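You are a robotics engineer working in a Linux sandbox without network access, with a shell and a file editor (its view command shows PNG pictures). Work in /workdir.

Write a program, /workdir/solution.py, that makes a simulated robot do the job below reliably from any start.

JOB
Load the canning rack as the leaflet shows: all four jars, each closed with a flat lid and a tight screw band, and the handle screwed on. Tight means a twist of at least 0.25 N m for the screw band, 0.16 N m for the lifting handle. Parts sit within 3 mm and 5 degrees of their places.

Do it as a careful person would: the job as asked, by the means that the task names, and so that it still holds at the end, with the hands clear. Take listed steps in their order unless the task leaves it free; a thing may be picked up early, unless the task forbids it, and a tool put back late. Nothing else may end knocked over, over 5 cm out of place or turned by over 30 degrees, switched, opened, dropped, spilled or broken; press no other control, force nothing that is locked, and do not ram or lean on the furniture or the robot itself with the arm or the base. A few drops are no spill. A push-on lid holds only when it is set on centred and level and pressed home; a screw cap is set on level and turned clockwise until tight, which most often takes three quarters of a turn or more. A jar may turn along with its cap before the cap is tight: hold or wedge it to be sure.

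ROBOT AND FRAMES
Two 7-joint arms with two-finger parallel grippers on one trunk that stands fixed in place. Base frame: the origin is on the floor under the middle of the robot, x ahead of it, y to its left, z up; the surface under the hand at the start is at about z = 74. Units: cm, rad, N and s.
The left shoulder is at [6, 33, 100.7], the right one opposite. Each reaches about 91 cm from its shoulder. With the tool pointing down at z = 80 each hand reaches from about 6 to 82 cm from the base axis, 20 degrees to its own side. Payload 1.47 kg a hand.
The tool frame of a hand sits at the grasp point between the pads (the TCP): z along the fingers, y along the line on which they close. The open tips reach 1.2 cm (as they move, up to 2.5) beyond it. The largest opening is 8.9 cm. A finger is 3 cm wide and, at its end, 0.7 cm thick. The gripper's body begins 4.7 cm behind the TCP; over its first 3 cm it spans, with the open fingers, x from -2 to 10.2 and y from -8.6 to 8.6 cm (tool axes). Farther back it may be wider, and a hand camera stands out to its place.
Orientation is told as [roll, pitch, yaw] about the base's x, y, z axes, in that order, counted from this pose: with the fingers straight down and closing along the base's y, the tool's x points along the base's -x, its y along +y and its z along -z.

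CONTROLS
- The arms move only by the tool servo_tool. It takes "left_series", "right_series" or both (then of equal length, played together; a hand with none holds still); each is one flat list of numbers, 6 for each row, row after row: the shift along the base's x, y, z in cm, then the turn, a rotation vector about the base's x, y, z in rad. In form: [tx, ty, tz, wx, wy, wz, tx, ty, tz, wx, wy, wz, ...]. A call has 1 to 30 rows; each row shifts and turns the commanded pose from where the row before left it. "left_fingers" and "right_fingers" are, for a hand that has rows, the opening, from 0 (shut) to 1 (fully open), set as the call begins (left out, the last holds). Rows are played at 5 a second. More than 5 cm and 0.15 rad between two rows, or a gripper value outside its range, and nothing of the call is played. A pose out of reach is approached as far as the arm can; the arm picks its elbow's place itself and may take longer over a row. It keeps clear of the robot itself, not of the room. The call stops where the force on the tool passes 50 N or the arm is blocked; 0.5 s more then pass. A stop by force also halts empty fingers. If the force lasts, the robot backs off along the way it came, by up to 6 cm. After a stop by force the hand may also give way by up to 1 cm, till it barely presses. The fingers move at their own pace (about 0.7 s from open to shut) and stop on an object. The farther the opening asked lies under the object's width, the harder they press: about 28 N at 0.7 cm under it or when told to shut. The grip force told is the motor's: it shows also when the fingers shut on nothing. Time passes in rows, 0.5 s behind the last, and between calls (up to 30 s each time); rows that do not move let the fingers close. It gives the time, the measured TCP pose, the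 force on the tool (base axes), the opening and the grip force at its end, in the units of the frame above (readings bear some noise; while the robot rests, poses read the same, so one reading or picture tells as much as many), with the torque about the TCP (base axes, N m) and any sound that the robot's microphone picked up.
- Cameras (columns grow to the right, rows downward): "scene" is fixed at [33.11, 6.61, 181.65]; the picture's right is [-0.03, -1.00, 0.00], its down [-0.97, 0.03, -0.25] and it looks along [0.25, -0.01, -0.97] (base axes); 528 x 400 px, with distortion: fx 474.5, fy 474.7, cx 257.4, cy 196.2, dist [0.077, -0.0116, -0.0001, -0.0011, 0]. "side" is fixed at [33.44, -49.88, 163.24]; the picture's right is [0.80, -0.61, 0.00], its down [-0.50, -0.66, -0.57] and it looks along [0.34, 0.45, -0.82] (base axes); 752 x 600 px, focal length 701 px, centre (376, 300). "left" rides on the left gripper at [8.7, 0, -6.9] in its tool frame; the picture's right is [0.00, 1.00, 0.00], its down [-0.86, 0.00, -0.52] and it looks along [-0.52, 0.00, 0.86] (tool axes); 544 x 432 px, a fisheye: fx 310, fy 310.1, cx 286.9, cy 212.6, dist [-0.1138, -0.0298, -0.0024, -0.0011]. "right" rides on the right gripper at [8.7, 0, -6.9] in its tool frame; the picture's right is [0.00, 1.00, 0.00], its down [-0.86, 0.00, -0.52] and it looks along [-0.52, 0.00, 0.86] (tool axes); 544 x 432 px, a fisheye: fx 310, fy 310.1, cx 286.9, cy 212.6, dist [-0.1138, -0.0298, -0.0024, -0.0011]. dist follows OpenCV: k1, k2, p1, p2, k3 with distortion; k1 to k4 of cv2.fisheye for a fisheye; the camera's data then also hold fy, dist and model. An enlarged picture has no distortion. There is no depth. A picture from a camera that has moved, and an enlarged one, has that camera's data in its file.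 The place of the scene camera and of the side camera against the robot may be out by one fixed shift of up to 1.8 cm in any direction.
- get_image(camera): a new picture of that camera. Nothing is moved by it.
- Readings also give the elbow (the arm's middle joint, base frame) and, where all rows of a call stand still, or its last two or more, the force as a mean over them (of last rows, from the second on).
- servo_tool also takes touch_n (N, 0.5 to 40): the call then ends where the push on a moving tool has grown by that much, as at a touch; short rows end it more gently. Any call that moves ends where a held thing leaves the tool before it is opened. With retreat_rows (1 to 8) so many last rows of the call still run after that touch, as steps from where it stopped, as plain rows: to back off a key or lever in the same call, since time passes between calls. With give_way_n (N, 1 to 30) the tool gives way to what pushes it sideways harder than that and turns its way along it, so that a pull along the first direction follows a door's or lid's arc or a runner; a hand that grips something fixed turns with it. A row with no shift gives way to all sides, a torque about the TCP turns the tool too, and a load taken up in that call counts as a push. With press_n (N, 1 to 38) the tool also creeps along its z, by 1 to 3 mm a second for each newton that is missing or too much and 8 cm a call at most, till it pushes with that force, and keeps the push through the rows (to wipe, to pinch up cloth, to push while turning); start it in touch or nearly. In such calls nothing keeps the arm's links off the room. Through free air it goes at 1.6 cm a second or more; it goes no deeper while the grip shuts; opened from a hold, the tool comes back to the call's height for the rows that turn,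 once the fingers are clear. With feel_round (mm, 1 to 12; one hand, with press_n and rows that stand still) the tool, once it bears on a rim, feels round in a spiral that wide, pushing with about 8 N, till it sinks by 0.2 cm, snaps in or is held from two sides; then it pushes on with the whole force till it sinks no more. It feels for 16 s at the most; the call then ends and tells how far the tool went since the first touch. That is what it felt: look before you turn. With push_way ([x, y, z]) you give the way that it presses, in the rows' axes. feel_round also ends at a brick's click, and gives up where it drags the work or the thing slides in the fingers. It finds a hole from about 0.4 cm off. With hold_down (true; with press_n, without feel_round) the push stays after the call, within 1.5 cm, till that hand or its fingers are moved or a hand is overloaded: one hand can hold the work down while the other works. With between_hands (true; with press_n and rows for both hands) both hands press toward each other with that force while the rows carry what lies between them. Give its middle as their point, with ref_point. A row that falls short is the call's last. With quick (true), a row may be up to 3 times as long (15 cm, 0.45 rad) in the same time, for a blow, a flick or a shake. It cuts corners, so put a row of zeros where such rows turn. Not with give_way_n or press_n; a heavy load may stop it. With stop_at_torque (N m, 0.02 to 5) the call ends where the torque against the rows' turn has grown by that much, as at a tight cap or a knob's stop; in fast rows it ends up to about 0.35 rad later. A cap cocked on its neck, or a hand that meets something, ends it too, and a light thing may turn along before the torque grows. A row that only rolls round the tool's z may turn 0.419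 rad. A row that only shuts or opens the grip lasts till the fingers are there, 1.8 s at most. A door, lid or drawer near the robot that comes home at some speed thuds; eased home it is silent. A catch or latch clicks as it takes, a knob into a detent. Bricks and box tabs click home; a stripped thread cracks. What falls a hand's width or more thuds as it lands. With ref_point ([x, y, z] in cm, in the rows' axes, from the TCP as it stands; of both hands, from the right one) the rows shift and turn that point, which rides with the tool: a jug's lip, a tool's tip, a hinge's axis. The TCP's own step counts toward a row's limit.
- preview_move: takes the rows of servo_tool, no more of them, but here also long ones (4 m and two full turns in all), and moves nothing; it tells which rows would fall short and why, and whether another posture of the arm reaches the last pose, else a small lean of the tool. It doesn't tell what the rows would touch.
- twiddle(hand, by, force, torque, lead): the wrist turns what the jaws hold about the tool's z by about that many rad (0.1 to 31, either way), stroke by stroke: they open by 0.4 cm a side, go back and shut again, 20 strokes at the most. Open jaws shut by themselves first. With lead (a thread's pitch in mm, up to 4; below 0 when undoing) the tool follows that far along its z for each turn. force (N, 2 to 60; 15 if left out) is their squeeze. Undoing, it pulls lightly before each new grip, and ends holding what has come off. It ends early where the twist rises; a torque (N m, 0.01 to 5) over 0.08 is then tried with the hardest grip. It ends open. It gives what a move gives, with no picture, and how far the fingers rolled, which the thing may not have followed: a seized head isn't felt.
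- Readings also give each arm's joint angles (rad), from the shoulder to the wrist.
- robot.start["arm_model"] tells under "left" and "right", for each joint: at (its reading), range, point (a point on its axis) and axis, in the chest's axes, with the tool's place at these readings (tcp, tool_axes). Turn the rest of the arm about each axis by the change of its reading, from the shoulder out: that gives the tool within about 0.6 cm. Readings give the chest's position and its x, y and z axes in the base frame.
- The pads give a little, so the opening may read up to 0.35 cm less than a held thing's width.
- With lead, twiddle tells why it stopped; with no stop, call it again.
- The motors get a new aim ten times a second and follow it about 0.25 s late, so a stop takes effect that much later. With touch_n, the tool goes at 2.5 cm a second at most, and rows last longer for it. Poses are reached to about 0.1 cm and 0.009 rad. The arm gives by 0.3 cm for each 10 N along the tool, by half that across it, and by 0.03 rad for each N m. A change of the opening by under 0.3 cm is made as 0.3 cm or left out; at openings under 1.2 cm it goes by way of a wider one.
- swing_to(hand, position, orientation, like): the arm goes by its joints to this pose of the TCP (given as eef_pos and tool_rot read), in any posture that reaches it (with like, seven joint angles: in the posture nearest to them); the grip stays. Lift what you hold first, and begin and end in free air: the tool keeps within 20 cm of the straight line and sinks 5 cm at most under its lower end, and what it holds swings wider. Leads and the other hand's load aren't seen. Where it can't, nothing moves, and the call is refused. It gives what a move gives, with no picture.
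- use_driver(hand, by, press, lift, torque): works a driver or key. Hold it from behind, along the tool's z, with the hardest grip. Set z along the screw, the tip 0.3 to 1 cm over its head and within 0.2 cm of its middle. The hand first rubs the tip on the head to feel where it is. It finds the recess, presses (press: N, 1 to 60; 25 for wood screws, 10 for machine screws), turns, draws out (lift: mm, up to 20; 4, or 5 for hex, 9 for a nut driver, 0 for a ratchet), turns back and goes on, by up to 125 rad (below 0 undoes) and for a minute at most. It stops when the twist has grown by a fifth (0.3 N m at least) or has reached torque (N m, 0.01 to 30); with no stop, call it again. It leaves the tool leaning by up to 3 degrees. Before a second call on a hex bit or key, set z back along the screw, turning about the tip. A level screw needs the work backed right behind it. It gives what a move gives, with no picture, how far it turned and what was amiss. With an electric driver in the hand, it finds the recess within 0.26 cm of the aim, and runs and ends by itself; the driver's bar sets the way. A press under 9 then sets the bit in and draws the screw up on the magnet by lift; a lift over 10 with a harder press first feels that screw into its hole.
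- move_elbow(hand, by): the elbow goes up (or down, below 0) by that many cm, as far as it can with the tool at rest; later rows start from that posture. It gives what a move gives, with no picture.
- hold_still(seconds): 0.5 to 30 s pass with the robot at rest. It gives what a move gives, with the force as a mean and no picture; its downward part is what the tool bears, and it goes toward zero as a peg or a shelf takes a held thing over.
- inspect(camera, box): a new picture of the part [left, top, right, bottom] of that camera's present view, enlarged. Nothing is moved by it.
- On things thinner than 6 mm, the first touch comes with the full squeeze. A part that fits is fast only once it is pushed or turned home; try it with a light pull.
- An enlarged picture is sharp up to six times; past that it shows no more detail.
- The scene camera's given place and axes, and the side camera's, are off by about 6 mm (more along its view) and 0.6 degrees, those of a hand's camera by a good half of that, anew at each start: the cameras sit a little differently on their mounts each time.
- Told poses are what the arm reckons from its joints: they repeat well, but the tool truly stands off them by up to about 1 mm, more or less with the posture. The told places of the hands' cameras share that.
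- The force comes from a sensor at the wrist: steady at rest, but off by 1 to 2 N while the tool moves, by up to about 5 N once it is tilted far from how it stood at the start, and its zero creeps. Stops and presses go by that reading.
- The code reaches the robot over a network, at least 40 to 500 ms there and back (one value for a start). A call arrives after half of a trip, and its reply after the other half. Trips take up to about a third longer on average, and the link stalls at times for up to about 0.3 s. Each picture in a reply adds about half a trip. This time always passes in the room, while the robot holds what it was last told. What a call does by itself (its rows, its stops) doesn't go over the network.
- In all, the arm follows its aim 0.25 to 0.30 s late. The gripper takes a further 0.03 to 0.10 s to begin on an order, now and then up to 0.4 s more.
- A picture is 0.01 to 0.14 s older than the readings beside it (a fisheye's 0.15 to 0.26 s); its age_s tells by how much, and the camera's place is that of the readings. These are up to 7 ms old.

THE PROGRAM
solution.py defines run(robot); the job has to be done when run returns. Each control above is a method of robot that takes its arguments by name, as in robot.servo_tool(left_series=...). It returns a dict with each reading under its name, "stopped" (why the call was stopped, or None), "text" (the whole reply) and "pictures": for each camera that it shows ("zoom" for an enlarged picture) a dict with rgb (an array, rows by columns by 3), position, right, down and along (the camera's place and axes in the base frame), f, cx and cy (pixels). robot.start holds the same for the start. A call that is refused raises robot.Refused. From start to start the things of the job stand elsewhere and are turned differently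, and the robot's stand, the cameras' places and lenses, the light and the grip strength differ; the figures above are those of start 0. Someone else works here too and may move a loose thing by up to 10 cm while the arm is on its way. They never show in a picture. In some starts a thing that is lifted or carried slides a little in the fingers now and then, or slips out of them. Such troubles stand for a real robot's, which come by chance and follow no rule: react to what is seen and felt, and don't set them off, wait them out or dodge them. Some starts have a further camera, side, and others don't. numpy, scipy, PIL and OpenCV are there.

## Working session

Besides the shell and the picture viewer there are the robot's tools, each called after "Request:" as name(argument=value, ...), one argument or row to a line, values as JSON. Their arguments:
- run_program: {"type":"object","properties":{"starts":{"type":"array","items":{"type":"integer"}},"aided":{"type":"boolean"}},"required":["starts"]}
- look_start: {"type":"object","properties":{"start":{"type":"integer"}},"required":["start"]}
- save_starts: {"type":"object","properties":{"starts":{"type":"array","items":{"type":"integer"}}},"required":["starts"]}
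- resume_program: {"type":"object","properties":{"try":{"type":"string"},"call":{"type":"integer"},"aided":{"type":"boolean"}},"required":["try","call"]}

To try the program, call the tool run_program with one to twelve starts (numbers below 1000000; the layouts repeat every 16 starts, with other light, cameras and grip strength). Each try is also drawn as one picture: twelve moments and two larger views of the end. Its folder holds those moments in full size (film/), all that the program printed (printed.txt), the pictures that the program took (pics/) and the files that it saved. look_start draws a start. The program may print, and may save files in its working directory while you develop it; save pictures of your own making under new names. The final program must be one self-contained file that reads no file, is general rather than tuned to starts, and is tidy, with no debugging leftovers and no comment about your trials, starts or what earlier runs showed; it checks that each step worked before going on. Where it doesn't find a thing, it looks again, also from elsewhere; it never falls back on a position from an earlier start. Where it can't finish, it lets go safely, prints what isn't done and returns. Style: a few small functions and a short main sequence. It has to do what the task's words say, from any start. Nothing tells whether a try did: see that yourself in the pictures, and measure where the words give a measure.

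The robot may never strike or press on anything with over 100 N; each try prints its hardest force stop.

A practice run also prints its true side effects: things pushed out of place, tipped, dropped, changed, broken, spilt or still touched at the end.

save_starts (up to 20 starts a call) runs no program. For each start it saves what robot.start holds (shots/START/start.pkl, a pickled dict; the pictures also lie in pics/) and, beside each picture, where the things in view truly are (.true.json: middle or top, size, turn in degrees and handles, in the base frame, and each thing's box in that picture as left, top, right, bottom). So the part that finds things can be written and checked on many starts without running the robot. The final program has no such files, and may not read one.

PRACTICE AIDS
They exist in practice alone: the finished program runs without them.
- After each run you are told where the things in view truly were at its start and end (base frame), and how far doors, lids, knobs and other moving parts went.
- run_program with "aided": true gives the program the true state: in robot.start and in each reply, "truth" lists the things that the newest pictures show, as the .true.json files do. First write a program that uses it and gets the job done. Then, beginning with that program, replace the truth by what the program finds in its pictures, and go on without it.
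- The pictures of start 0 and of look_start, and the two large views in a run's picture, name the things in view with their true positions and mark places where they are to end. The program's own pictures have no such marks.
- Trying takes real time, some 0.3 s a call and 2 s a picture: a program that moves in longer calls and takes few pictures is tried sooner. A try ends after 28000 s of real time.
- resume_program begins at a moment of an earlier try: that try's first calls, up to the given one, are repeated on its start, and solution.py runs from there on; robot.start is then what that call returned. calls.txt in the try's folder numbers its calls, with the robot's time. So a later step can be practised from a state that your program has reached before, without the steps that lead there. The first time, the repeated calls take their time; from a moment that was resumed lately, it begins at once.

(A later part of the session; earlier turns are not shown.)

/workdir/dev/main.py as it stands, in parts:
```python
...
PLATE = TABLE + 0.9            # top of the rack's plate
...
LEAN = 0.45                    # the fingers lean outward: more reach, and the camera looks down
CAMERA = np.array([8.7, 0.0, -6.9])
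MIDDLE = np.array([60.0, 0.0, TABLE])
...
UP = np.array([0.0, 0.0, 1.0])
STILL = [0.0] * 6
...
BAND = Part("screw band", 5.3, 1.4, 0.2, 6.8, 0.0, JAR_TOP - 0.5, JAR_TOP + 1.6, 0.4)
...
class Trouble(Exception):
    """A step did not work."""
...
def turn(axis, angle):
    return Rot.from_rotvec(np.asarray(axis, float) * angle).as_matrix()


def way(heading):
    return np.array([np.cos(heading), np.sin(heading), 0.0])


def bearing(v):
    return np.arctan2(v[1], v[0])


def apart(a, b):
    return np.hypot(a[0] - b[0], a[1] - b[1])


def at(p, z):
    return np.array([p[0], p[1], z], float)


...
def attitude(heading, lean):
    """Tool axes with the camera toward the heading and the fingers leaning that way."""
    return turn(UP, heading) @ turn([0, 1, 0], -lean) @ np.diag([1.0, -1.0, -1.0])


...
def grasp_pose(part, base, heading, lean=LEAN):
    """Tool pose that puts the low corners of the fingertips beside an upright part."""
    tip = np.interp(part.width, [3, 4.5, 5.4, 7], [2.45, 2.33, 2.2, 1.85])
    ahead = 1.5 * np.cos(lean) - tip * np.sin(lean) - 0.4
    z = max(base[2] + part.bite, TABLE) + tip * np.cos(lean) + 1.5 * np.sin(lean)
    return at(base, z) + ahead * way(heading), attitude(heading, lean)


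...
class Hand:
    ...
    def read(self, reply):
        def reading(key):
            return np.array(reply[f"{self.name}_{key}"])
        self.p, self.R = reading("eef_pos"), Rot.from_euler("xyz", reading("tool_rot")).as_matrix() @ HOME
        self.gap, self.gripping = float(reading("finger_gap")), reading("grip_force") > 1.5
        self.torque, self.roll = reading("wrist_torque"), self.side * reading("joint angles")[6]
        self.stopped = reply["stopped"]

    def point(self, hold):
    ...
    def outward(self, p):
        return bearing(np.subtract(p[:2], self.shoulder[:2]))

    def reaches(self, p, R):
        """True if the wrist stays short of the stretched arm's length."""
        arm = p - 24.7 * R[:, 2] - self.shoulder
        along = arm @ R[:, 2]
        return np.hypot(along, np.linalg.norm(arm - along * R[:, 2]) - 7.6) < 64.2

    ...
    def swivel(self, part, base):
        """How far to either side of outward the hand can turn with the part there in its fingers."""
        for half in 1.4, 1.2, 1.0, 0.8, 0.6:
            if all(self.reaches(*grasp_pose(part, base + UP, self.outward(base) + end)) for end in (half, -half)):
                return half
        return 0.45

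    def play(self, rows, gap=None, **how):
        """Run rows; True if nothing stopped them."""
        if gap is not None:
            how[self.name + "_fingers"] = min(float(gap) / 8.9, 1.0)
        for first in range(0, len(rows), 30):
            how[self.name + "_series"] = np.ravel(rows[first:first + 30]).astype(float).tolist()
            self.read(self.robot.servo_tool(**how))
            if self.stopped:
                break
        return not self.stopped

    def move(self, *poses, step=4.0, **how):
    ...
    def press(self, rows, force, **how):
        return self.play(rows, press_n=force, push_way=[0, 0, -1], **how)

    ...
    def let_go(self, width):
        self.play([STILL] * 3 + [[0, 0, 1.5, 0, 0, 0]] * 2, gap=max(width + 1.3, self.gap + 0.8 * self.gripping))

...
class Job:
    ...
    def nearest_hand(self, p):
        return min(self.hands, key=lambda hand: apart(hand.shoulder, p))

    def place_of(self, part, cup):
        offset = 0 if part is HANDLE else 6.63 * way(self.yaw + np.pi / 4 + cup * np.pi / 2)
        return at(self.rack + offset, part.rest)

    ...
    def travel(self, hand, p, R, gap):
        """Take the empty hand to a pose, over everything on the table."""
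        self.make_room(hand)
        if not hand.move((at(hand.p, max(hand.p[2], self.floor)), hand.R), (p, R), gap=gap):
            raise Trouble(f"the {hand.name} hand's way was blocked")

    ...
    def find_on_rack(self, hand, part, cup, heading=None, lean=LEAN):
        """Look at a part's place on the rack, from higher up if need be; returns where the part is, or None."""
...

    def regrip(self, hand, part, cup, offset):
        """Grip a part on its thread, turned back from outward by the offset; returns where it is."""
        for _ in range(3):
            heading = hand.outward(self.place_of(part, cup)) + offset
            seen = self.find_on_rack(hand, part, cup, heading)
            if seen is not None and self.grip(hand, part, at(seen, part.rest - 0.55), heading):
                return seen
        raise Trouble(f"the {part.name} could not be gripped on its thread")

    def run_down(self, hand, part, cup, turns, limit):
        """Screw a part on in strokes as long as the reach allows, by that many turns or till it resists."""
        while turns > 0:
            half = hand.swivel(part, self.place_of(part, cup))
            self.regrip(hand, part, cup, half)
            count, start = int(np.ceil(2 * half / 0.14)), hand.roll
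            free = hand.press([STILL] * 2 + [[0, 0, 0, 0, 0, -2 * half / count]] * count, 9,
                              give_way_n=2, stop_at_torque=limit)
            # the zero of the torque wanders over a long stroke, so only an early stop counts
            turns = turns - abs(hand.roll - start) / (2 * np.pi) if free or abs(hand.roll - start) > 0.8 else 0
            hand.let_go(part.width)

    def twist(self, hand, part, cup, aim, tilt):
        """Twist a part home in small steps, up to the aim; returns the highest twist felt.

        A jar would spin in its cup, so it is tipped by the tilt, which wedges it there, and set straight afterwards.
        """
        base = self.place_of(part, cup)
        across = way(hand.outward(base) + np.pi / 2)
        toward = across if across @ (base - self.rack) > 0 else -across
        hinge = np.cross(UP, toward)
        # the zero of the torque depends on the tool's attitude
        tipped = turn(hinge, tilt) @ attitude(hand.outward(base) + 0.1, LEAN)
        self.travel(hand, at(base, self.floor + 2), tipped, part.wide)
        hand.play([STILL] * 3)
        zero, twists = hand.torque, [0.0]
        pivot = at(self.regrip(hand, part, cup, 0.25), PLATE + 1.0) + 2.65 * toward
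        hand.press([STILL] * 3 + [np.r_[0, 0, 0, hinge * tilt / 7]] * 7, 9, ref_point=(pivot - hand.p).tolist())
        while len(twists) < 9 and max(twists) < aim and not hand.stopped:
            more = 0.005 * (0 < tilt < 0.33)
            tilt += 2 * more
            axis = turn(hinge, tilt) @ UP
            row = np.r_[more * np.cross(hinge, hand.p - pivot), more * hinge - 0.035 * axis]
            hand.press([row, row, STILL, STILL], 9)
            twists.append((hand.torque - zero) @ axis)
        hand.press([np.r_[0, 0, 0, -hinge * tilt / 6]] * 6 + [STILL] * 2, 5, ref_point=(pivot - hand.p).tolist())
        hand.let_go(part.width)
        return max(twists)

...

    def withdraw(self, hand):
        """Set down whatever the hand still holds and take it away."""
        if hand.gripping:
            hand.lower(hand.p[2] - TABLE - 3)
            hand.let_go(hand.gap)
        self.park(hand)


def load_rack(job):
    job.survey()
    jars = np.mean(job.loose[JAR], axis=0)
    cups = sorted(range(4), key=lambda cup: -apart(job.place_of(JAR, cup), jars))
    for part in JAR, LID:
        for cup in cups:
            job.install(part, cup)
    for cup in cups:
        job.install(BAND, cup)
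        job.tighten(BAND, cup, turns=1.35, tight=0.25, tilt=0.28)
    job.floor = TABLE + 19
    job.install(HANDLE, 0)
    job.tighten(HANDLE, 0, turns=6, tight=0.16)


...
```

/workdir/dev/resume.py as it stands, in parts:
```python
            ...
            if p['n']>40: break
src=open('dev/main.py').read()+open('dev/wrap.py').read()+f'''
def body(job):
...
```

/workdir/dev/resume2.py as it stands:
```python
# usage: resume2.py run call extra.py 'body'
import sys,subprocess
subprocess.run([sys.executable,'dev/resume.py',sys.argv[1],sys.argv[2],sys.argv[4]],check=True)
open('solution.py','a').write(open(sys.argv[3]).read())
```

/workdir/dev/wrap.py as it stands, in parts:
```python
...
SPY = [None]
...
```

```bash
cd /workdir; python3 - <<'EOF'
s=open('dev/main.py').read()
s=s.replace('''        self.torque, self.roll = reading("wrist_torque"), self.side * reading("joint angles")[6]
        self.stopped = reply["stopped"]
''','''        self.force, self.torque = reading("ft_force"), reading("wrist_torque")
        self.roll, self.stopped = self.side * reading("joint angles")[6], reply["stopped"]
''')
s=s.replace('''        return 0.45

''','''        return 0.45

    def tipping(self, part, base, tilt, wish):
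        """The heading, and the hinge along it, for tipping a part as nearly toward the wished way as reach allows."""
        def merit(option):
            heading, hinge = option
            p, R = grasp_pose(part, base + UP + 2 * np.cross(hinge, UP), heading)
            able = all(self.reaches(p, turn(hinge, tilt + 0.05) @ turn(UP, end) @ R) for end in (0.3, -0.45))
            return 9 * able + tilt * np.cross(hinge, UP) @ wish - 0.03 * abs(heading - self.outward(base))
        headings = self.outward(base) + np.linspace(-1, 1, 21)
        return max([(heading, side * way(heading)) for heading in headings for side in (1, -1)], key=merit)

''')
a=s.index('    def twist(self'); b=s.index('    def withdraw(')
s=s[:a]+'''    def twist(self, hand, part, cup, aim, skew):
        """Twist a part home in small steps, up to the aim; returns the highest twist felt.

        A jar would spin in its cup, so it is tipped and pushed sideways, which wedges it, and set straight afterwards.
        That push points off the rack's middle by the skew, against the twist, so the rack does not creep round.
        """
        base, (tilt, push) = self.place_of(part, cup), WEDGE if part is BAND else (0.0, 0.0)
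        heading, hinge = hand.tipping(part, base, tilt, way(bearing(base - self.rack) + skew))
        toward, axis = np.cross(hinge, UP), turn(hinge, tilt) @ UP
        # the sensor's zero depends on the tool's attitude
        self.travel(hand, at(base, self.floor + 2), turn(hinge, tilt) @ attitude(heading, LEAN), part.wide)
        hand.play([STILL] * 3)
        force, torque, twists = hand.force, hand.torque, [0.0]
        pivot = at(self.regrip(hand, part, cup, heading + 0.25), PLATE + 1.0) + 2.65 * toward
        hand.press([STILL] * 3 + [np.r_[0, 0, 0, hinge * tilt / 7]] * 7, 9, ref_point=(pivot - hand.p).tolist())
        while len(twists) <= 10 and max(twists) < aim and not hand.stopped:
            shift = np.clip(0.02 * (push + (hand.force - force) @ toward), -0.05, 0.08)
            hand.press([np.r_[shift * toward, -0.035 * axis]] * 2 + [STILL] * 2, 9)
            twists.append((hand.torque - torque) @ axis)
        hand.press([np.r_[0, 0, 0, -hinge * tilt / 6]] * 6 + [STILL] * 2, 5, ref_point=(pivot - hand.p).tolist())
        hand.let_go(part.width)
        return max(twists)

    def tighten(self, part, cup, turns, tight):
        """Screw a part on till it bears more than the twist that counts as tight, and see that it sits straight."""
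        hand, felt = self.nearest_hand(self.place_of(part, cup)), 0.0
        for margin, skew in zip(np.linspace(0.07, 0.02, 12), (0.6, 1.0, 0.3) * 4):
            if felt < 0.7 * tight:
                self.run_down(hand, part, cup, turns, tight)
            felt = self.twist(hand, part, cup, tight + 0.11, skew)
            if felt > tight + margin:
                seen = self.find_on_rack(hand, part, cup)
                if seen is not None and apart(seen, self.place_of(part, cup)) < 0.5:
                    return
        raise Trouble(f"the {part.name} did not end tight and straight")

'''+s[b:]
s=s.replace('''    def regrip(self, hand, part, cup, offset):
        """Grip a part on its thread, turned back from outward by the offset; returns where it is."""
        for _ in range(3):
            heading = hand.outward(self.place_of(part, cup)) + offset
''','''    def regrip(self, hand, part, cup, heading):
        """Grip a part on its thread; returns where it is."""
        for _ in range(3):
''')
s=s.replace('''            half = hand.swivel(part, self.place_of(part, cup))
            self.regrip(hand, part, cup, half)
''','''            base = self.place_of(part, cup)
            half = hand.swivel(part, base)
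            self.regrip(hand, part, cup, hand.outward(base) + half)
''')
s=s.replace("turns=1.35, tight=0.25, tilt=0.28)","turns=1.35, tight=0.25)")
s=s.replace('''CAMERA = np.array''','''WEDGE = 0.27, 5.0              # tilt and sideways push that jam a jar in its cup
CAMERA = np.array''')
open('dev/main.py','w').write(s)
EOF
awk 'length>120' dev/main.py; diff dev/main_039.py dev/main.py | head -20
cat > dev/x4.py <<'EOF'

def probe(job, cup, skew, tilt):
    global WEDGE
    WEDGE = tilt, 5.0
    hand = job.nearest_hand(job.place_of(BAND, cup)); base = job.place_of(BAND, cup)
    if SPY[0].truth is None: job.find_on_rack(hand, BAND, cup)
    T0 = SPY[0].truth; n0 = SPY[0].n
    r = job.twist(hand, BAND, cup, 0.36, skew); n1 = SPY[0].n
    job.find_on_rack(hand, BAND, cup); T1 = SPY[0].truth
    def g(T, name):
        c = [t for t in T if t['name'] == name]
        return min(c, key=lambda t: apart(t['centre'], base)) if c else dict(yaw=np.nan, centre=[np.nan]*3, tilt=np.nan)
    W = lambda a: (a + 180) % 360 - 180
    ch = [W(g(T1, n)['yaw'] - g(T0, n)['yaw']) for n in ('screw band', 'canning jar', 'canning rack')]
    print(f'{cup}{hand.name[0]} s{skew} t{tilt} band{ch[0]:4.0f} jar{ch[1]:4.0f} rack{ch[2]:3.0f} mv {apart(g(T1,"canning rack")["centre"], g(T0,"canning rack")["centre"]):.1f} n{n1-n0} max {r:.2f}')
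EOF
python3 dev/resume2.py 039_start83 831 dev/x4.py '    for tilt in 0.26, 0.275, 0.29:
        for skew in 0.6, 1.0, 0.3:
            for cup in range(4):
                probe(job, cup, skew, tilt)'
```

```text
16a17
> WEDGE = 0.27, 5.0              # tilt and sideways push that jam a jar in its cup
367,368c368,369
<         self.torque, self.roll = reading("wrist_torque"), self.side * reading("joint angles")[6]
<         self.stopped = reply["stopped"]
---
>         self.force, self.torque = reading("ft_force"), reading("wrist_torque")
>         self.roll, self.stopped = self.side * reading("joint angles")[6], reply["stopped"]
397a399,408
>     def tipping(self, part, base, tilt, wish):
>         """The heading, and the hinge along it, for tipping a part as nearly toward the wished way as reach allows."""
>         def merit(option):
>             heading, hinge = option
>             p, R = grasp_pose(part, base + UP + 2 * np.cross(hinge, UP), heading)
>             able = all(self.reaches(p, turn(hinge, tilt + 0.05) @ turn(UP, end) @ R) for end in (0.3, -0.45))
>             return 9 * able + tilt * np.cross(hinge, UP) @ wish - 0.03 * abs(heading - self.outward(base))
>         headings = self.outward(base) + np.linspace(-1, 1, 21)
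>         return max([(heading, side * way(heading)) for heading in headings for side in (1, -1)], key=merit)
> 
794,795c805,806
```

Request:
resume_program(
  try="039_start83",
  call=831,
  aided=true,
)

```text
start 83: the program ran to its end; ended at 2856 s after 738 calls; force stops 0; side effects: none; picture: runs/043_start83/film.png
truly, at the start (base frame, cm): canning rack middle [67.7, 5.4, 75.4], turned 4.0 degrees; canning jar middle [37.5, -6.3, 77.3], turned -167.0 degrees; flat lid middle [48.3, 12.1, 76.2], turned -90.0 degrees; canning jar middle [69.1, 23.8, 77.3], turned -21.0 degrees; flat lid middle [48.3, 4.1, 76.2], turned -90.0 degrees; canning jar middle [80.8, 27.8, 77.3], turned -42.0 degrees; flat lid middle [48.3, -3.9, 76.2], turned -90.0 degrees; canning jar middle [56.8, 21.3, 77.3], turned 169.0 degrees; flat lid middle [48.3, -11.9, 76.2], turned -90.0 degrees; screw band middle [90.3, -35.4, 74.7], turned 18.0 degrees; screw band middle [51.8, -21.3, 74.7], turned 97.0 degrees; screw band middle [71.9, -18.2, 74.7], turned 98.0 degrees; screw band middle [74.4, -26.7, 74.7], turned 70.0 degrees; lifting handle middle [59.4, -38.7, 75.7], turned 3.0 degrees; lid stand middle [48.3, 0.1, 75.0], turned -90.0 degrees
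truly, at the end (base frame, cm): canning rack middle [67.8, 5.8, 75.4], turned -59.0 degrees; canning jar middle [69.3, 12.3, 78.2], turned 91.0 degrees; flat lid middle [74.2, 4.2, 81.5], turned 175.0 degrees; canning jar middle [66.2, -0.8, 78.2], turned 114.0 degrees; flat lid middle [61.2, 7.3, 81.5], turned 47.0 degrees; canning jar middle [74.2, 4.3, 78.2], turned -159.0 degrees; flat lid middle [66.2, -0.8, 81.5], turned 68.0 degrees; canning jar middle [61.2, 7.3, 78.2], turned -74.0 degrees; flat lid middle [69.2, 12.2, 81.5], turned 162.0 degrees; screw band middle [69.3, 12.3, 81.2], turned -164.0 degrees; screw band middle [61.2, 7.3, 81.2], turned 154.0 degrees; screw band middle [66.2, -0.8, 81.2], turned -169.0 degrees; screw band middle [74.2, 4.3, 81.2], turned -98.0 degrees; lifting handle middle [59.4, -38.7, 75.7], turned 3.0 degrees
0l s0.6 t0.26 band -24 jar -24 rack -1 mv 0.2 n20 max 0.29
1l s0.6 t0.26 band -24 jar -24 rack -2 mv 0.3 n20 max 0.32
2l s0.6 t0.26 band -28 jar -26 rack -1 mv 0.1 n20 max 0.34
3l s0.6 t0.26 band -29 jar -29 rack -7 mv 0.9 n20 max 0.32
0l s1.0 t0.26 band -24 jar -23 rack  0 mv 0.0 n18 max 0.37
1l s1.0 t0.26 band -35 jar -34 rack -1 mv 0.3 n20 max 0.29
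2l s1.0 t0.26 band  -5 jar  -4 rack -1 mv 0.0 n20 max 0.36
3r s1.0 t0.26 band  -4 jar  -4 rack  1 mv 0.1 n14 max 0.40
0l s0.3 t0.26 band -28 jar -28 rack -3 mv 0.4 n22 max 0.35
1l s0.3 t0.26 band -37 jar -37 rack -4 mv 0.7 n20 max 0.31
2l s0.3 t0.26 band -20 jar -19 rack -2 mv 0.1 n20 max 0.33
3l s0.3 t0.26 band -21 jar -21 rack -1 mv 0.2 n17 max 0.39
0l s0.6 t0.275 band -40 jar -40 rack  0 mv 0.1 n20 max 0.29
1l s0.6 t0.275 band -19 jar -18 rack  0 mv 0.0 n15 max 0.40
2l s0.6 t0.275 band -23 jar -22 rack  0 mv 0.1 n20 max 0.35
3l s0.6 t0.275 band  -4 jar  -4 rack -2 mv 0.3 n13 max 0.36
0l s1.0 t0.275 band  -2 jar  -1 rack  0 mv 0.0 n14 max 0.36
1l s1.0 t0.275 band  -7 jar  -6 rack -1 mv 0.3 n20 max 0.33
2l s1.0 t0.275 band  -8 jar  -8 rack  0 mv 0.0 n13 max 0.37
3l s1.0 t0.275 band -18 jar -18 rack -1 mv 0.4 n20 max 0.31
0l s0.3 t0.275 band  -5 jar  -5 rack  1 mv 0.1 n18 max 0.38
1l s0.3 t0.275 band -24 jar -24 rack -4 mv 0.6 n19 max 0.37
2l s0.3 t0.275 band -17 jar -17 rack  0 mv 0.0 n18 max 0.42
3l s0.3 t0.275 band  -8 jar  -8 rack -3 mv 0.4 n15 max 0.39
0l s0.6 t0.29 band -16 jar -15 rack  0 mv 0.0 n20 max 0.43
1l s0.6 t0.29 band  -3 jar  -3 rack  0 mv 0.0 n12 max 0.38
2l s0.6 t0.29 band  -8 jar  -7 rack -1 mv 0.3 n20 max 0.36
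3l s0.6 t0.29 band -22 jar -22 rack -2 mv 0.6 n20 max 0.33
0l s1.0 t0.29 band   0 jar  -1 rack  0 mv 0.1 n13 max 0.37
1l s1.0 t0.29 band -12 jar -12 rack  1 mv 0.1 n20 max 0.34
2l s1.0 t0.29 band -18 jar -17 rack  0 mv 0.1 n20 max 0.34
3r s1.0 t0.29 band  -2 jar  -2 rack  0 mv 0.0 n22 max 0.34
0l s0.3 t0.29 band  -3 jar  -3 rack  0 mv 0.0 n21 max 0.36
1l s0.3 t0.29 band  -7 jar  -7 rack -1 mv 0.1 n12 max 0.38
2l s0.3 t0.29 band  -8 jar  -8 rack -1 mv 0.4 n20 max 0.35
3r s0.3 t0.29 band -22 jar -21 rack -2 mv 0.3 n22 max 0.35
DONE 734
```

```bash
cd /workdir; sed -i 's/^WEDGE = 0.27, 5.0/WEDGE = 0.28, 5.0/; s/(0.6, 1.0, 0.3) \* 4/(0.9, 0.5, 1.2) * 4/' dev/main.py; grep -n "WEDGE\|\* 4)" dev/main.py; cat dev/main.py dev/wrap.py > solution.py
```

```text
17:WEDGE = 0.28, 5.0              # tilt and sideways push that jam a jar in its cup
832:        base, (tilt, push) = self.place_of(part, cup), WEDGE if part is BAND else (0.0, 0.0)
852:        for margin, skew in zip(np.linspace(0.07, 0.02, 12), (0.9, 0.5, 1.2) * 4):
```

Request:
run_program(
  starts=[83,88,84,85,86,89,91,93,95,96,97,98],
  aided=true,
)

```text
start 83: the program ran to its end; ended at 1009 s after 517 calls; force stops 0; side effects: none; picture: runs/044_start83/film.png
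truly, at the start (base frame, cm): canning rack middle [67.7, 5.4, 75.4], turned 4.0 degrees; canning jar middle [37.5, -6.3, 77.3], turned -167.0 degrees; flat lid middle [48.3, 12.1, 76.2], turned -90.0 degrees; canning jar middle [69.1, 23.8, 77.3], turned -21.0 degrees; flat lid middle [48.3, 4.1, 76.2], turned -90.0 degrees; canning jar middle [80.8, 27.8, 77.3], turned -42.0 degrees; flat lid middle [48.3, -3.9, 76.2], turned -90.0 degrees; canning jar middle [56.8, 21.3, 77.3], turned 169.0 degrees; flat lid middle [48.3, -11.9, 76.2], turned -90.0 degrees; screw band middle [90.3, -35.4, 74.7], turned 18.0 degrees; screw band middle [51.8, -21.3, 74.7], turned 97.0 degrees; screw band middle [71.9, -18.2, 74.7], turned 98.0 degrees; screw band middle [74.4, -26.7, 74.7], turned 70.0 degrees; lifting handle middle [59.4, -38.7, 75.7], turned 3.0 degrees; lid stand middle [48.3, 0.1, 75.0], turned -90.0 degrees
truly, at the end (base frame, cm): canning rack middle [67.8, 5.2, 75.4], turned 4.0 degrees; canning jar middle [62.7, 9.6, 78.2], turned 174.0 degrees; flat lid middle [72.2, 10.3, 81.5], turned -117.0 degrees; canning jar middle [72.8, 0.9, 78.2], turned -137.0 degrees; flat lid middle [72.8, 0.8, 81.5], turned 179.0 degrees; canning jar middle [72.1, 10.3, 78.2], turned -93.0 degrees; flat lid middle [63.4, 0.2, 81.5], turned -151.0 degrees; canning jar middle [63.3, 0.2, 78.2], turned 82.0 degrees; flat lid middle [62.7, 9.5, 81.5], turned -114.0 degrees; screw band middle [62.7, 9.6, 81.2], turned -92.0 degrees; screw band middle [63.3, 0.2, 81.2], turned -59.0 degrees; screw band middle [72.8, 0.9, 81.2], turned -57.0 degrees; screw band middle [72.1, 10.3, 81.2], turned -38.0 degrees; lifting handle middle [67.8, 5.2, 81.6], turned -132.0 degrees
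DONE 514

start 88: the program ran to its end; ended at 1028 s after 511 calls; force stops 0; side effects: none; picture: runs/044_start88/film.png
truly, at the start (base frame, cm): canning rack middle [69.6, -6.1, 75.4], turned -82.0 degrees; canning jar middle [65.8, 10.9, 77.3], turned 148.0 degrees; flat lid middle [52.5, -2.7, 76.2], turned -92.0 degrees; canning jar middle [56.1, 23.0, 77.3], turned -11.0 degrees; flat lid middle [52.2, -10.7, 76.2], turned -92.0 degrees; canning jar middle [86.2, 20.6, 77.3], turned -97.0 degrees; flat lid middle [51.9, -18.7, 76.2], turned -92.0 degrees; canning jar middle [76.0, 18.3, 77.3], turned -29.0 degrees; flat lid middle [51.6, -26.7, 76.2], turned -92.0 degrees; screw band middle [76.4, -23.4, 74.7], turned 144.0 degrees; screw band middle [87.1, -41.2, 74.7], turned 59.0 degrees; screw band middle [42.6, -8.0, 74.7], turned 75.0 degrees; screw band middle [59.0, -35.3, 74.7], turned 86.0 degrees; lifting handle middle [67.7, -27.8, 75.7], turned -104.0 degrees; lid stand middle [52.0, -14.7, 75.0], turned -92.0 degrees
truly, at the end (base frame, cm): canning rack middle [71.0, -6.0, 75.4], turned -87.0 degrees; canning jar middle [66.6, -10.9, 78.2], turned 82.0 degrees; flat lid middle [75.9, -10.4, 81.5], turned 142.0 degrees; canning jar middle [66.0, -1.5, 78.2], turned -72.0 degrees; flat lid middle [66.6, -10.9, 81.5], turned -162.0 degrees; canning jar middle [75.4, -1.0, 78.2], turned -142.0 degrees; flat lid middle [66.0, -1.4, 81.5], turned -138.0 degrees; canning jar middle [75.9, -10.5, 78.2], turned -163.0 degrees; flat lid middle [75.4, -0.9, 81.5], turned -104.0 degrees; screw band middle [66.6, -10.9, 81.2], turned 8.0 degrees; screw band middle [75.4, -1.0, 81.2], turned -35.0 degrees; screw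 band middle [66.0, -1.5, 81.2], turned -70.0 degrees; screw band middle [75.9, -10.5, 81.2], turned -103.0 degrees; lifting handle middle [71.0, -6.0, 81.6], turned -171.0 degrees
DONE 508

start 84: the program ran to its end; ended at 964 s after 481 calls; force stops 0; side effects: none; picture: runs/044_start84/film.png
truly, at the start (base frame, cm): canning rack middle [73.3, -14.1, 75.4], turned -92.0 degrees; canning jar middle [73.2, 2.3, 77.3], turned 119.0 degrees; flat lid middle [51.7, 5.3, 76.2], turned -108.0 degrees; canning jar middle [61.5, 30.6, 77.3], turned 140.0 degrees; flat lid middle [49.2, -2.3, 76.2], turned -108.0 degrees; canning jar middle [63.5, 11.5, 77.3], turned 137.0 degrees; flat lid middle [46.7, -9.9, 76.2], turned -108.0 degrees; canning jar middle [46.0, 15.9, 77.3], turned 52.0 degrees; flat lid middle [44.2, -17.5, 76.2], turned -108.0 degrees; screw band middle [58.4, -46.5, 74.7], turned 15.0 degrees; screw band middle [64.1, -31.8, 74.7], turned -16.0 degrees; screw band middle [74.0, -29.8, 74.7], turned -85.0 degrees; screw band middle [89.7, -40.0, 74.7], turned 28.0 degrees; lifting handle middle [46.7, -35.9, 75.7], turned -46.0 degrees; lid stand middle [48.0, -6.1, 75.0], turned -108.0 degrees
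truly, at the end (base frame, cm): canning rack middle [74.2, -13.6, 75.4], turned -101.0 degrees; canning jar middle [77.9, -19.1, 78.2], turned -18.0 degrees; flat lid middle [79.8, -9.8, 81.5], turned 170.0 degrees; canning jar middle [70.4, -8.1, 78.2], turned 48.0 degrees; flat lid middle [70.4, -8.0, 81.5], turned 174.0 degrees; canning jar middle [68.8, -17.4, 78.2], turned 70.0 degrees; flat lid middle [78.0, -19.1, 81.5], turned 112.0 degrees; canning jar middle [79.7, -9.8, 78.2], turned -42.0 degrees; flat lid middle [68.8, -17.4, 81.5], turned -157.0 degrees; screw band middle [70.4, -8.1, 81.2], turned -103.0 degrees; screw band middle [68.8, -17.4, 81.2], turned -140.0 degrees; screw band middle [77.9, -19.1, 81.2], turned 64.0 degrees; screw band middle [79.7, -9.8, 81.2], turned -105.0 degrees; lifting handle middle [74.2, -13.6, 81.6], turned -163.0 degrees
DONE 478

start 85: the program ran to its end; ended at 1012 s after 476 calls; force stops 0; side effects: none; picture: runs/044_start85/film.png
truly, at the start (base frame, cm): canning rack middle [70.4, -6.7, 75.4], turned -2.0 degrees; canning jar middle [60.3, 16.3, 77.3], turned 67.0 degrees; flat lid middle [49.9, 6.7, 76.2], turned -90.0 degrees; canning jar middle [65.0, 29.3, 77.3], turned 100.0 degrees; flat lid middle [50.0, -1.3, 76.2], turned -90.0 degrees; canning jar middle [39.3, -5.8, 77.3], turned 139.0 degrees; flat lid middle [50.0, -9.3, 76.2], turned -90.0 degrees; canning jar middle [75.1, 17.2, 77.3], turned -9.0 degrees; flat lid middle [50.0, -17.3, 76.2], turned -90.0 degrees; screw band middle [55.8, -36.1, 74.7], turned 65.0 degrees; screw band middle [66.3, -31.4, 74.7], turned -62.0 degrees; screw band middle [79.4, -28.9, 74.7], turned 76.0 degrees; screw band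 middle [55.2, -27.1, 74.7], turned 150.0 degrees; lifting handle middle [80.4, -44.7, 75.7], turned 102.0 degrees; lid stand middle [50.0, -5.3, 75.0], turned -90.0 degrees
truly, at the end (base frame, cm): canning rack middle [71.0, -6.5, 75.4], turned -3.0 degrees; canning jar middle [76.0, -1.9, 78.2], turned 37.0 degrees; flat lid middle [66.6, -1.4, 81.5], turned -144.0 degrees; canning jar middle [66.5, -1.5, 78.2], turned 34.0 degrees; flat lid middle [75.9, -1.9, 81.5], turned -112.0 degrees; canning jar middle [66.1, -11.0, 78.2], turned 78.0 degrees; flat lid middle [75.4, -11.3, 81.5], turned -156.0 degrees; canning jar middle [75.5, -11.4, 78.2], turned -78.0 degrees; flat lid middle [66.2, -10.9, 81.5], turned -130.0 degrees; screw band middle [66.5, -1.5, 81.2], turned -39.0 degrees; screw band middle [76.0, -1.9, 81.2], turned -174.0 degrees; screw band middle [75.5, -11.4, 81.2], turned -57.0 degrees; screw band middle [66.1, -11.0, 81.2], turned 55.0 degrees; lifting handle middle [71.0, -6.5, 81.6], turned -135.0 degrees
DONE 473

start 86: the program ran to its end; ended at 1017 s after 510 calls; force stops 0; side effects: none; picture: runs/044_start86/film.png
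truly, at the start (base frame, cm): canning rack middle [68.7, 4.6, 75.4], turned 12.0 degrees; canning jar middle [44.0, 3.6, 77.3], turned 152.0 degrees; flat lid middle [52.0, 12.0, 76.2], turned -90.0 degrees; canning jar middle [69.6, 28.2, 77.3], turned -75.0 degrees; flat lid middle [52.0, 4.0, 76.2], turned -90.0 degrees; canning jar middle [84.3, 28.5, 77.3], turned 62.0 degrees; flat lid middle [52.0, -4.0, 76.2], turned -90.0 degrees; canning jar middle [59.9, 25.1, 77.3], turned -123.0 degrees; flat lid middle [52.0, -12.0, 76.2], turned -90.0 degrees; screw band middle [69.9, -23.5, 74.7], turned 162.0 degrees; screw band middle [61.6, -39.7, 74.7], turned -120.0 degrees; screw band middle [68.8, -12.1, 74.7], turned -89.0 degrees; screw band middle [85.3, -34.2, 74.7], turned 178.0 degrees; lifting handle middle [79.8, -41.6, 75.7], turned -9.0 degrees; lid stand middle [52.0, 0.0, 75.0], turned -90.0 degrees
truly, at the end (base frame, cm): canning rack middle [68.6, 4.7, 75.4], turned 12.0 degrees; canning jar middle [65.0, -0.9, 78.2], turned 92.0 degrees; flat lid middle [72.3, 10.2, 81.5], turned -130.0 degrees; canning jar middle [63.0, 8.3, 78.2], turned -134.0 degrees; flat lid middle [74.3, 1.1, 81.5], turned -119.0 degrees; canning jar middle [72.2, 10.3, 78.2], turned 1.0 degrees; flat lid middle [65.1, -0.8, 81.5], turned -138.0 degrees; canning jar middle [74.2, 1.1, 78.2], turned -177.0 degrees; flat lid middle [63.1, 8.3, 81.5], turned -105.0 degrees; screw band middle [65.0, -0.9, 81.2], turned 39.0 degrees; screw band middle [63.0, 8.3, 81.2], turned 149.0 degrees; screw band middle [74.2, 1.1, 81.2], turned 144.0 degrees; screw band middle [72.2, 10.3, 81.2], turned 69.0 degrees; lifting handle middle [68.6, 4.7, 81.6], turned -167.0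 degrees
DONE 507

start 89: the program ran to its end; ended at 1137 s after 584 calls; force stops 0; side effects: none; picture: runs/044_start89/film.png
truly, at the start (base frame, cm): canning rack middle [69.5, -3.9, 75.4], turned -173.0 degrees; canning jar middle [71.9, 32.4, 77.3], turned 129.0 degrees; flat lid middle [52.9, 10.0, 76.2], turned -90.0 degrees; canning jar middle [82.8, 23.0, 77.3], turned 154.0 degrees; flat lid middle [52.9, 2.0, 76.2], turned -90.0 degrees; canning jar middle [71.6, 20.7, 77.3], turned 118.0 degrees; flat lid middle [52.8, -6.0, 76.2], turned -90.0 degrees; canning jar middle [56.5, 26.9, 77.3], turned 93.0 degrees; flat lid middle [52.8, -14.0, 76.2], turned -90.0 degrees; screw band middle [38.2, -12.6, 74.7], turned -7.0 degrees; screw band middle [61.5, -48.0, 74.7], turned -166.0 degrees; screw band middle [89.3, -34.7, 74.7], turned -29.0 degrees; screw band middle [69.1, -36.2, 74.7], turned -32.0 degrees; lifting handle middle [78.6, -25.0, 75.7], turned -15.0 degrees; lid stand middle [52.9, -2.0, 75.0], turned -90.0 degrees
truly, at the end (base frame, cm): canning rack middle [69.9, -4.0, 75.4], turned -177.0 degrees; canning jar middle [74.3, 1.0, 78.2], turned 60.0 degrees; flat lid middle [74.4, 1.1, 81.5], turned -136.0 degrees; canning jar middle [74.9, -8.5, 78.2], turned 17.0 degrees; flat lid middle [64.9, 0.3, 81.5], turned -165.0 degrees; canning jar middle [65.5, -8.9, 78.2], turned 40.0 degrees; flat lid middle [65.5, -8.8, 81.5], turned -155.0 degrees; canning jar middle [64.9, 0.4, 78.2], turned -8.0 degrees; flat lid middle [75.0, -8.5, 81.5], turned 152.0 degrees; screw band middle [64.9, 0.4, 81.2], turned -157.0 degrees; screw band middle [74.3, 1.0, 81.2], turned 95.0 degrees; screw band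 middle [74.9, -8.5, 81.2], turned 141.0 degrees; screw band middle [65.5, -8.9, 81.2], turned -157.0 degrees; lifting handle middle [69.9, -4.0, 81.6], turned -173.0 degrees
DONE 581

start 91: the program ran to its end; ended at 997 s after 464 calls; force stops 0; side effects: none; picture: runs/044_start91/film.png
truly, at the start (base frame, cm): canning rack middle [72.6, -9.9, 75.4], turned 122.0 degrees; canning jar middle [39.9, -6.4, 77.3], turned -171.0 degrees; flat lid middle [48.3, 3.9, 76.2], turned -89.0 degrees; canning jar middle [55.1, 13.8, 77.3], turned 161.0 degrees; flat lid middle [48.5, -4.1, 76.2], turned -89.0 degrees; canning jar middle [68.5, 13.3, 77.3], turned -168.0 degrees; flat lid middle [48.7, -12.1, 76.2], turned -89.0 degrees; canning jar middle [80.3, 12.8, 77.3], turned -125.0 degrees; flat lid middle [48.8, -20.1, 76.2], turned -89.0 degrees; screw band middle [61.8, -29.7, 74.7], turned -11.0 degrees; screw band middle [66.7, -37.7, 74.7], turned -165.0 degrees; screw band middle [73.7, -48.6, 74.7], turned 84.0 degrees; screw band middle [80.4, -36.8, 74.7], turned -2.0 degrees; lifting handle middle [39.8, -34.6, 75.7], turned 53.0 degrees; lid stand middle [48.6, -8.1, 75.0], turned -89.0 degrees
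truly, at the end (base frame, cm): canning rack middle [72.8, -9.8, 75.4], turned 120.0 degrees; canning jar middle [66.4, -8.2, 78.2], turned 135.0 degrees; flat lid middle [66.5, -8.2, 81.5], turned -145.0 degrees; canning jar middle [74.5, -3.3, 78.2], turned 3.0 degrees; flat lid middle [74.5, -3.3, 81.5], turned 123.0 degrees; canning jar middle [71.2, -16.2, 78.2], turned 133.0 degrees; flat lid middle [79.3, -11.4, 81.5], turned -127.0 degrees; canning jar middle [79.2, -11.4, 78.2], turned -159.0 degrees; flat lid middle [71.3, -16.3, 81.5], turned -123.0 degrees; screw band middle [79.2, -11.4, 81.2], turned -112.0 degrees; screw band middle [71.2, -16.2, 81.2], turned 80.0 degrees; screw band middle [66.4, -8.2, 81.2], turned -16.0 degrees; screw band middle [74.5, -3.3, 81.2], turned 150.0 degrees; lifting handle middle [72.8, -9.8, 81.6], turned -146.0 degrees
DONE 461

start 93: the program ran to its end; ended at 982 s after 469 calls; force stops 0; side effects: none; picture: runs/044_start93/film.png
truly, at the start (base frame, cm): canning rack middle [74.3, -11.8, 75.4], turned 72.0 degrees; canning jar middle [59.9, 27.7, 77.3], turned -69.0 degrees; flat lid middle [57.2, 2.3, 76.2], turned -90.0 degrees; canning jar middle [70.7, 19.5, 77.3], turned 40.0 degrees; flat lid middle [57.3, -5.7, 76.2], turned -90.0 degrees; canning jar middle [80.3, 13.0, 77.3], turned -13.0 degrees; flat lid middle [57.3, -13.7, 76.2], turned -90.0 degrees; canning jar middle [44.9, 8.5, 77.3], turned 59.0 degrees; flat lid middle [57.3, -21.7, 76.2], turned -90.0 degrees; screw band middle [50.0, -16.0, 74.7], turned 95.0 degrees; screw band middle [75.9, -36.3, 74.7], turned 23.0 degrees; screw band middle [61.9, -50.0, 74.7], turned -151.0 degrees; screw band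 middle [87.7, -36.0, 74.7], turned 77.0 degrees; lifting handle middle [54.1, -36.7, 75.7], turned -76.0 degrees; lid stand middle [57.3, -9.7, 75.0], turned -90.0 degrees
truly, at the end (base frame, cm): canning rack middle [74.5, -11.9, 75.4], turned 70.0 degrees; canning jar middle [71.5, -5.9, 78.2], turned -137.0 degrees; flat lid middle [71.6, -5.8, 81.5], turned -144.0 degrees; canning jar middle [80.4, -9.0, 78.2], turned -6.0 degrees; flat lid middle [80.5, -9.0, 81.5], turned -139.0 degrees; canning jar middle [77.4, -17.9, 78.2], turned -138.0 degrees; flat lid middle [68.6, -14.7, 81.5], turned -125.0 degrees; canning jar middle [68.5, -14.8, 78.2], turned -8.0 degrees; flat lid middle [77.5, -17.9, 81.5], turned 150.0 degrees; screw band middle [68.5, -14.8, 81.2], turned -42.0 degrees; screw band middle [77.4, -17.9, 81.2], turned -164.0 degrees; screw band middle [71.5, -5.9, 81.2], turned 116.0 degrees; screw band middle [80.4, -9.0, 81.2], turned -24.0 degrees; lifting handle middle [74.5, -11.9, 81.6], turned -168.0 degrees
DONE 466

start 95: the program ran to its end; ended at 1182 s after 534 calls; force stops 0; side effects: none; picture: runs/044_start95/film.png
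truly, at the start (base frame, cm): canning rack middle [72.9, 7.9, 75.4], turned 98.0 degrees; canning jar middle [77.0, 36.7, 77.3], turned 71.0 degrees; flat lid middle [53.8, 27.5, 76.2], turned -84.0 degrees; canning jar middle [64.7, 25.3, 77.3], turned -90.0 degrees; flat lid middle [54.6, 19.5, 76.2], turned -84.0 degrees; canning jar middle [60.1, 40.0, 77.3], turned 85.0 degrees; flat lid middle [55.4, 11.5, 76.2], turned -84.0 degrees; canning jar middle [43.0, 22.9, 77.3], turned 108.0 degrees; flat lid middle [56.1, 3.6, 76.2], turned -84.0 degrees; screw band middle [40.6, 9.6, 74.7], turned 61.0 degrees; screw band middle [69.7, -33.0, 74.7], turned -35.0 degrees; screw band middle [60.5, -9.0, 74.7], turned -180.0 degrees; screw band middle [85.9, -21.3, 74.7], turned -18.0 degrees; lifting handle middle [46.3, -8.4, 75.7], turned -25.0 degrees; lid stand middle [55.0, 15.5, 75.0], turned -84.0 degrees
truly, at the end (base frame, cm): canning rack middle [72.9, 8.1, 75.4], turned 95.0 degrees; canning jar middle [77.1, 13.2, 78.2], turned -118.0 degrees; flat lid middle [67.8, 12.2, 81.5], turned -136.0 degrees; canning jar middle [78.1, 3.9, 78.2], turned -161.0 degrees; flat lid middle [77.2, 13.1, 81.5], turned 116.0 degrees; canning jar middle [67.8, 12.3, 78.2], turned 20.0 degrees; flat lid middle [68.9, 2.9, 81.5], turned -132.0 degrees; canning jar middle [68.8, 2.9, 78.2], turned 50.0 degrees; flat lid middle [78.2, 3.9, 81.5], turned -135.0 degrees; screw band middle [77.1, 13.2, 81.2], turned 175.0 degrees; screw band middle [67.8, 12.3, 81.2], turned -134.0 degrees; screw band middle [78.1, 3.9, 81.2], turned 41.0 degrees; screw band middle [68.8, 2.9, 81.2], turned -144.0 degrees; lifting handle middle [72.9, 8.1, 81.6], turned -151.0 degrees
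DONE 531

start 96: the program ran to its end; ended at 953 s after 477 calls; force stops 0; side effects: none; picture: runs/044_start96/film.png
truly, at the start (base frame, cm): canning rack middle [69.5, 8.1, 75.4], turned 105.0 degrees; canning jar middle [70.3, 33.3, 77.3], turned -16.0 degrees; flat lid middle [52.0, 17.0, 76.2], turned -90.0 degrees; canning jar middle [66.4, 25.3, 77.3], turned -177.0 degrees; flat lid middle [52.0, 9.0, 76.2], turned -90.0 degrees; canning jar middle [79.8, 46.5, 77.3], turned 151.0 degrees; flat lid middle [52.0, 1.0, 76.2], turned -90.0 degrees; canning jar middle [86.8, 34.0, 77.3], turned 166.0 degrees; flat lid middle [52.0, -7.0, 76.2], turned -90.0 degrees; screw band middle [61.1, -14.5, 74.7], turned -176.0 degrees; screw band middle [80.7, -21.1, 74.7], turned -177.0 degrees; screw band middle [42.1, -3.6, 74.7], turned 98.0 degrees; screw band middle [51.7, -17.6, 74.7], turned 9.0 degrees; lifting handle middle [63.0, -36.6, 75.7], turned 157.0 degrees; lid stand middle [52.0, 5.0, 75.0], turned -90.0 degrees
truly, at the end (base frame, cm): canning rack middle [70.8, 7.6, 75.4], turned 101.0 degrees; canning jar middle [76.3, 4.0, 78.2], turned -63.0 degrees; flat lid middle [65.2, 11.3, 81.5], turned -146.0 degrees; canning jar middle [67.0, 2.1, 78.2], turned 94.0 degrees; flat lid middle [76.4, 3.9, 81.5], turned -96.0 degrees; canning jar middle [74.4, 13.1, 78.2], turned 73.0 degrees; flat lid middle [67.1, 2.1, 81.5], turned -123.0 degrees; canning jar middle [65.1, 11.3, 78.2], turned 92.0 degrees; flat lid middle [74.4, 13.1, 81.5], turned -122.0 degrees; screw band middle [67.0, 2.1, 81.2], turned 61.0 degrees; screw band middle [76.3, 4.0, 81.2], turned 79.0 degrees; screw band middle [65.1, 11.3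, 81.2], turned -29.0 degrees; screw band middle [74.4, 13.1, 81.2], turned -112.0 degrees; lifting handle middle [70.8, 7.6, 81.6], turned -148.0 degrees
DONE 474

start 97: the program ran to its end; ended at 952 s after 503 calls; force stops 0; side effects: none; picture: runs/044_start97/film.png
truly, at the start (base frame, cm): canning rack middle [71.7, -4.6, 75.4], turned 100.0 degrees; canning jar middle [60.3, 12.9, 77.3], turned -52.0 degrees; flat lid middle [51.5, 3.6, 76.2], turned -95.0 degrees; canning jar middle [72.8, 34.1, 77.3], turned -32.0 degrees; flat lid middle [50.8, -4.4, 76.2], turned -95.0 degrees; canning jar middle [60.9, 25.0, 77.3], turned 80.0 degrees; flat lid middle [50.0, -12.3, 76.2], turned -95.0 degrees; canning jar middle [81.0, 12.5, 77.3], turned 159.0 degrees; flat lid middle [49.3, -20.3, 76.2], turned -95.0 degrees; screw band middle [61.6, -25.6, 74.7], turned 8.0 degrees; screw band middle [60.9, -36.5, 74.7], turned -91.0 degrees; screw band middle [76.2, -25.4, 74.7], turned 98.0 degrees; screw band middle [78.9, -38.1, 74.7], turned -98.0 degrees; lifting handle middle [63.9, -41.7, 75.7], turned 55.0 degrees; lid stand middle [50.4, -8.4, 75.0], turned -95.0 degrees
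truly, at the end (base frame, cm): canning rack middle [71.6, -3.9, 75.4], turned 92.0 degrees; canning jar middle [67.1, -8.8, 78.2], turned -120.0 degrees; flat lid middle [66.8, 0.6, 81.5], turned -167.0 degrees; canning jar middle [76.1, 1.0, 78.2], turned -119.0 degrees; flat lid middle [67.1, -8.7, 81.5], turned -151.0 degrees; canning jar middle [66.7, 0.5, 78.2], turned -3.0 degrees; flat lid middle [76.5, -8.5, 81.5], turned -143.0 degrees; canning jar middle [76.5, -8.4, 78.2], turned 107.0 degrees; flat lid middle [76.2, 1.1, 81.5], turned -131.0 degrees; screw band middle [67.1, -8.8, 81.2], turned -125.0 degrees; screw band middle [66.7, 0.5, 81.2], turned 142.0 degrees; screw band middle [76.5, -8.4, 81.2], turned -25.0 degrees; screw band middle [76.1, 1.0, 81.2], turned 127.0 degrees; lifting handle middle [71.6, -3.9, 81.6], turned -140.0 degrees
DONE 500

start 98: the program ran to its end; ended at 1140 s after 517 calls; force stops 0; side effects: none; picture: runs/044_start98/film.png
truly, at the start (base frame, cm): canning rack middle [70.7, 2.4, 75.4], turned 174.0 degrees; canning jar middle [88.1, 30.2, 77.3], turned 174.0 degrees; flat lid middle [51.3, 19.0, 76.2], turned -91.0 degrees; canning jar middle [62.2, 18.6, 77.3], turned -87.0 degrees; flat lid middle [51.1, 11.0, 76.2], turned -91.0 degrees; canning jar middle [78.3, 26.1, 77.3], turned -52.0 degrees; flat lid middle [50.9, 3.0, 76.2], turned -91.0 degrees; canning jar middle [55.8, 28.1, 77.3], turned -81.0 degrees; flat lid middle [50.7, -5.0, 76.2], turned -91.0 degrees; screw band middle [76.5, -22.7, 74.7], turned 87.0 degrees; screw band middle [66.0, -23.8, 74.7], turned 171.0 degrees; screw band middle [59.6, -13.8, 74.7], turned -177.0 degrees; screw band middle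 [55.2, -40.7, 74.7], turned -48.0 degrees; lifting handle middle [45.3, -20.2, 75.7], turned -160.0 degrees
truly, at the end (base frame, cm): canning rack middle [70.8, 3.1, 75.4], turned 165.0 degrees; canning jar middle [76.6, 6.5, 78.2], turned 66.0 degrees; flat lid middle [67.4, 8.7, 81.5], turned -158.0 degrees; canning jar middle [74.2, -2.7, 78.2], turned -150.0 degrees; flat lid middle [76.7, 6.5, 81.5], turned -160.0 degrees; canning jar middle [65.0, -0.2, 78.2], turned -140.0 degrees; flat lid middle [65.1, -0.2, 81.5], turned -165.0 degrees; canning jar middle [67.5, 8.8, 78.2], turned -156.0 degrees; flat lid middle [74.3, -2.8, 81.5], turned -145.0 degrees; screw band middle [76.6, 6.5, 81.2], turned -71.0 degrees; screw band middle [65.0, -0.2, 81.2], turned 32.0 degrees; screw band middle [74.2, -2.7, 81.2], turned 45.0 degrees; screw band middle [67.5, 8.8, 81.2], turned -152.0 degrees; lifting handle middle [70.8, 3.1, 81.6], turned -130.0 degrees
DONE 514
```

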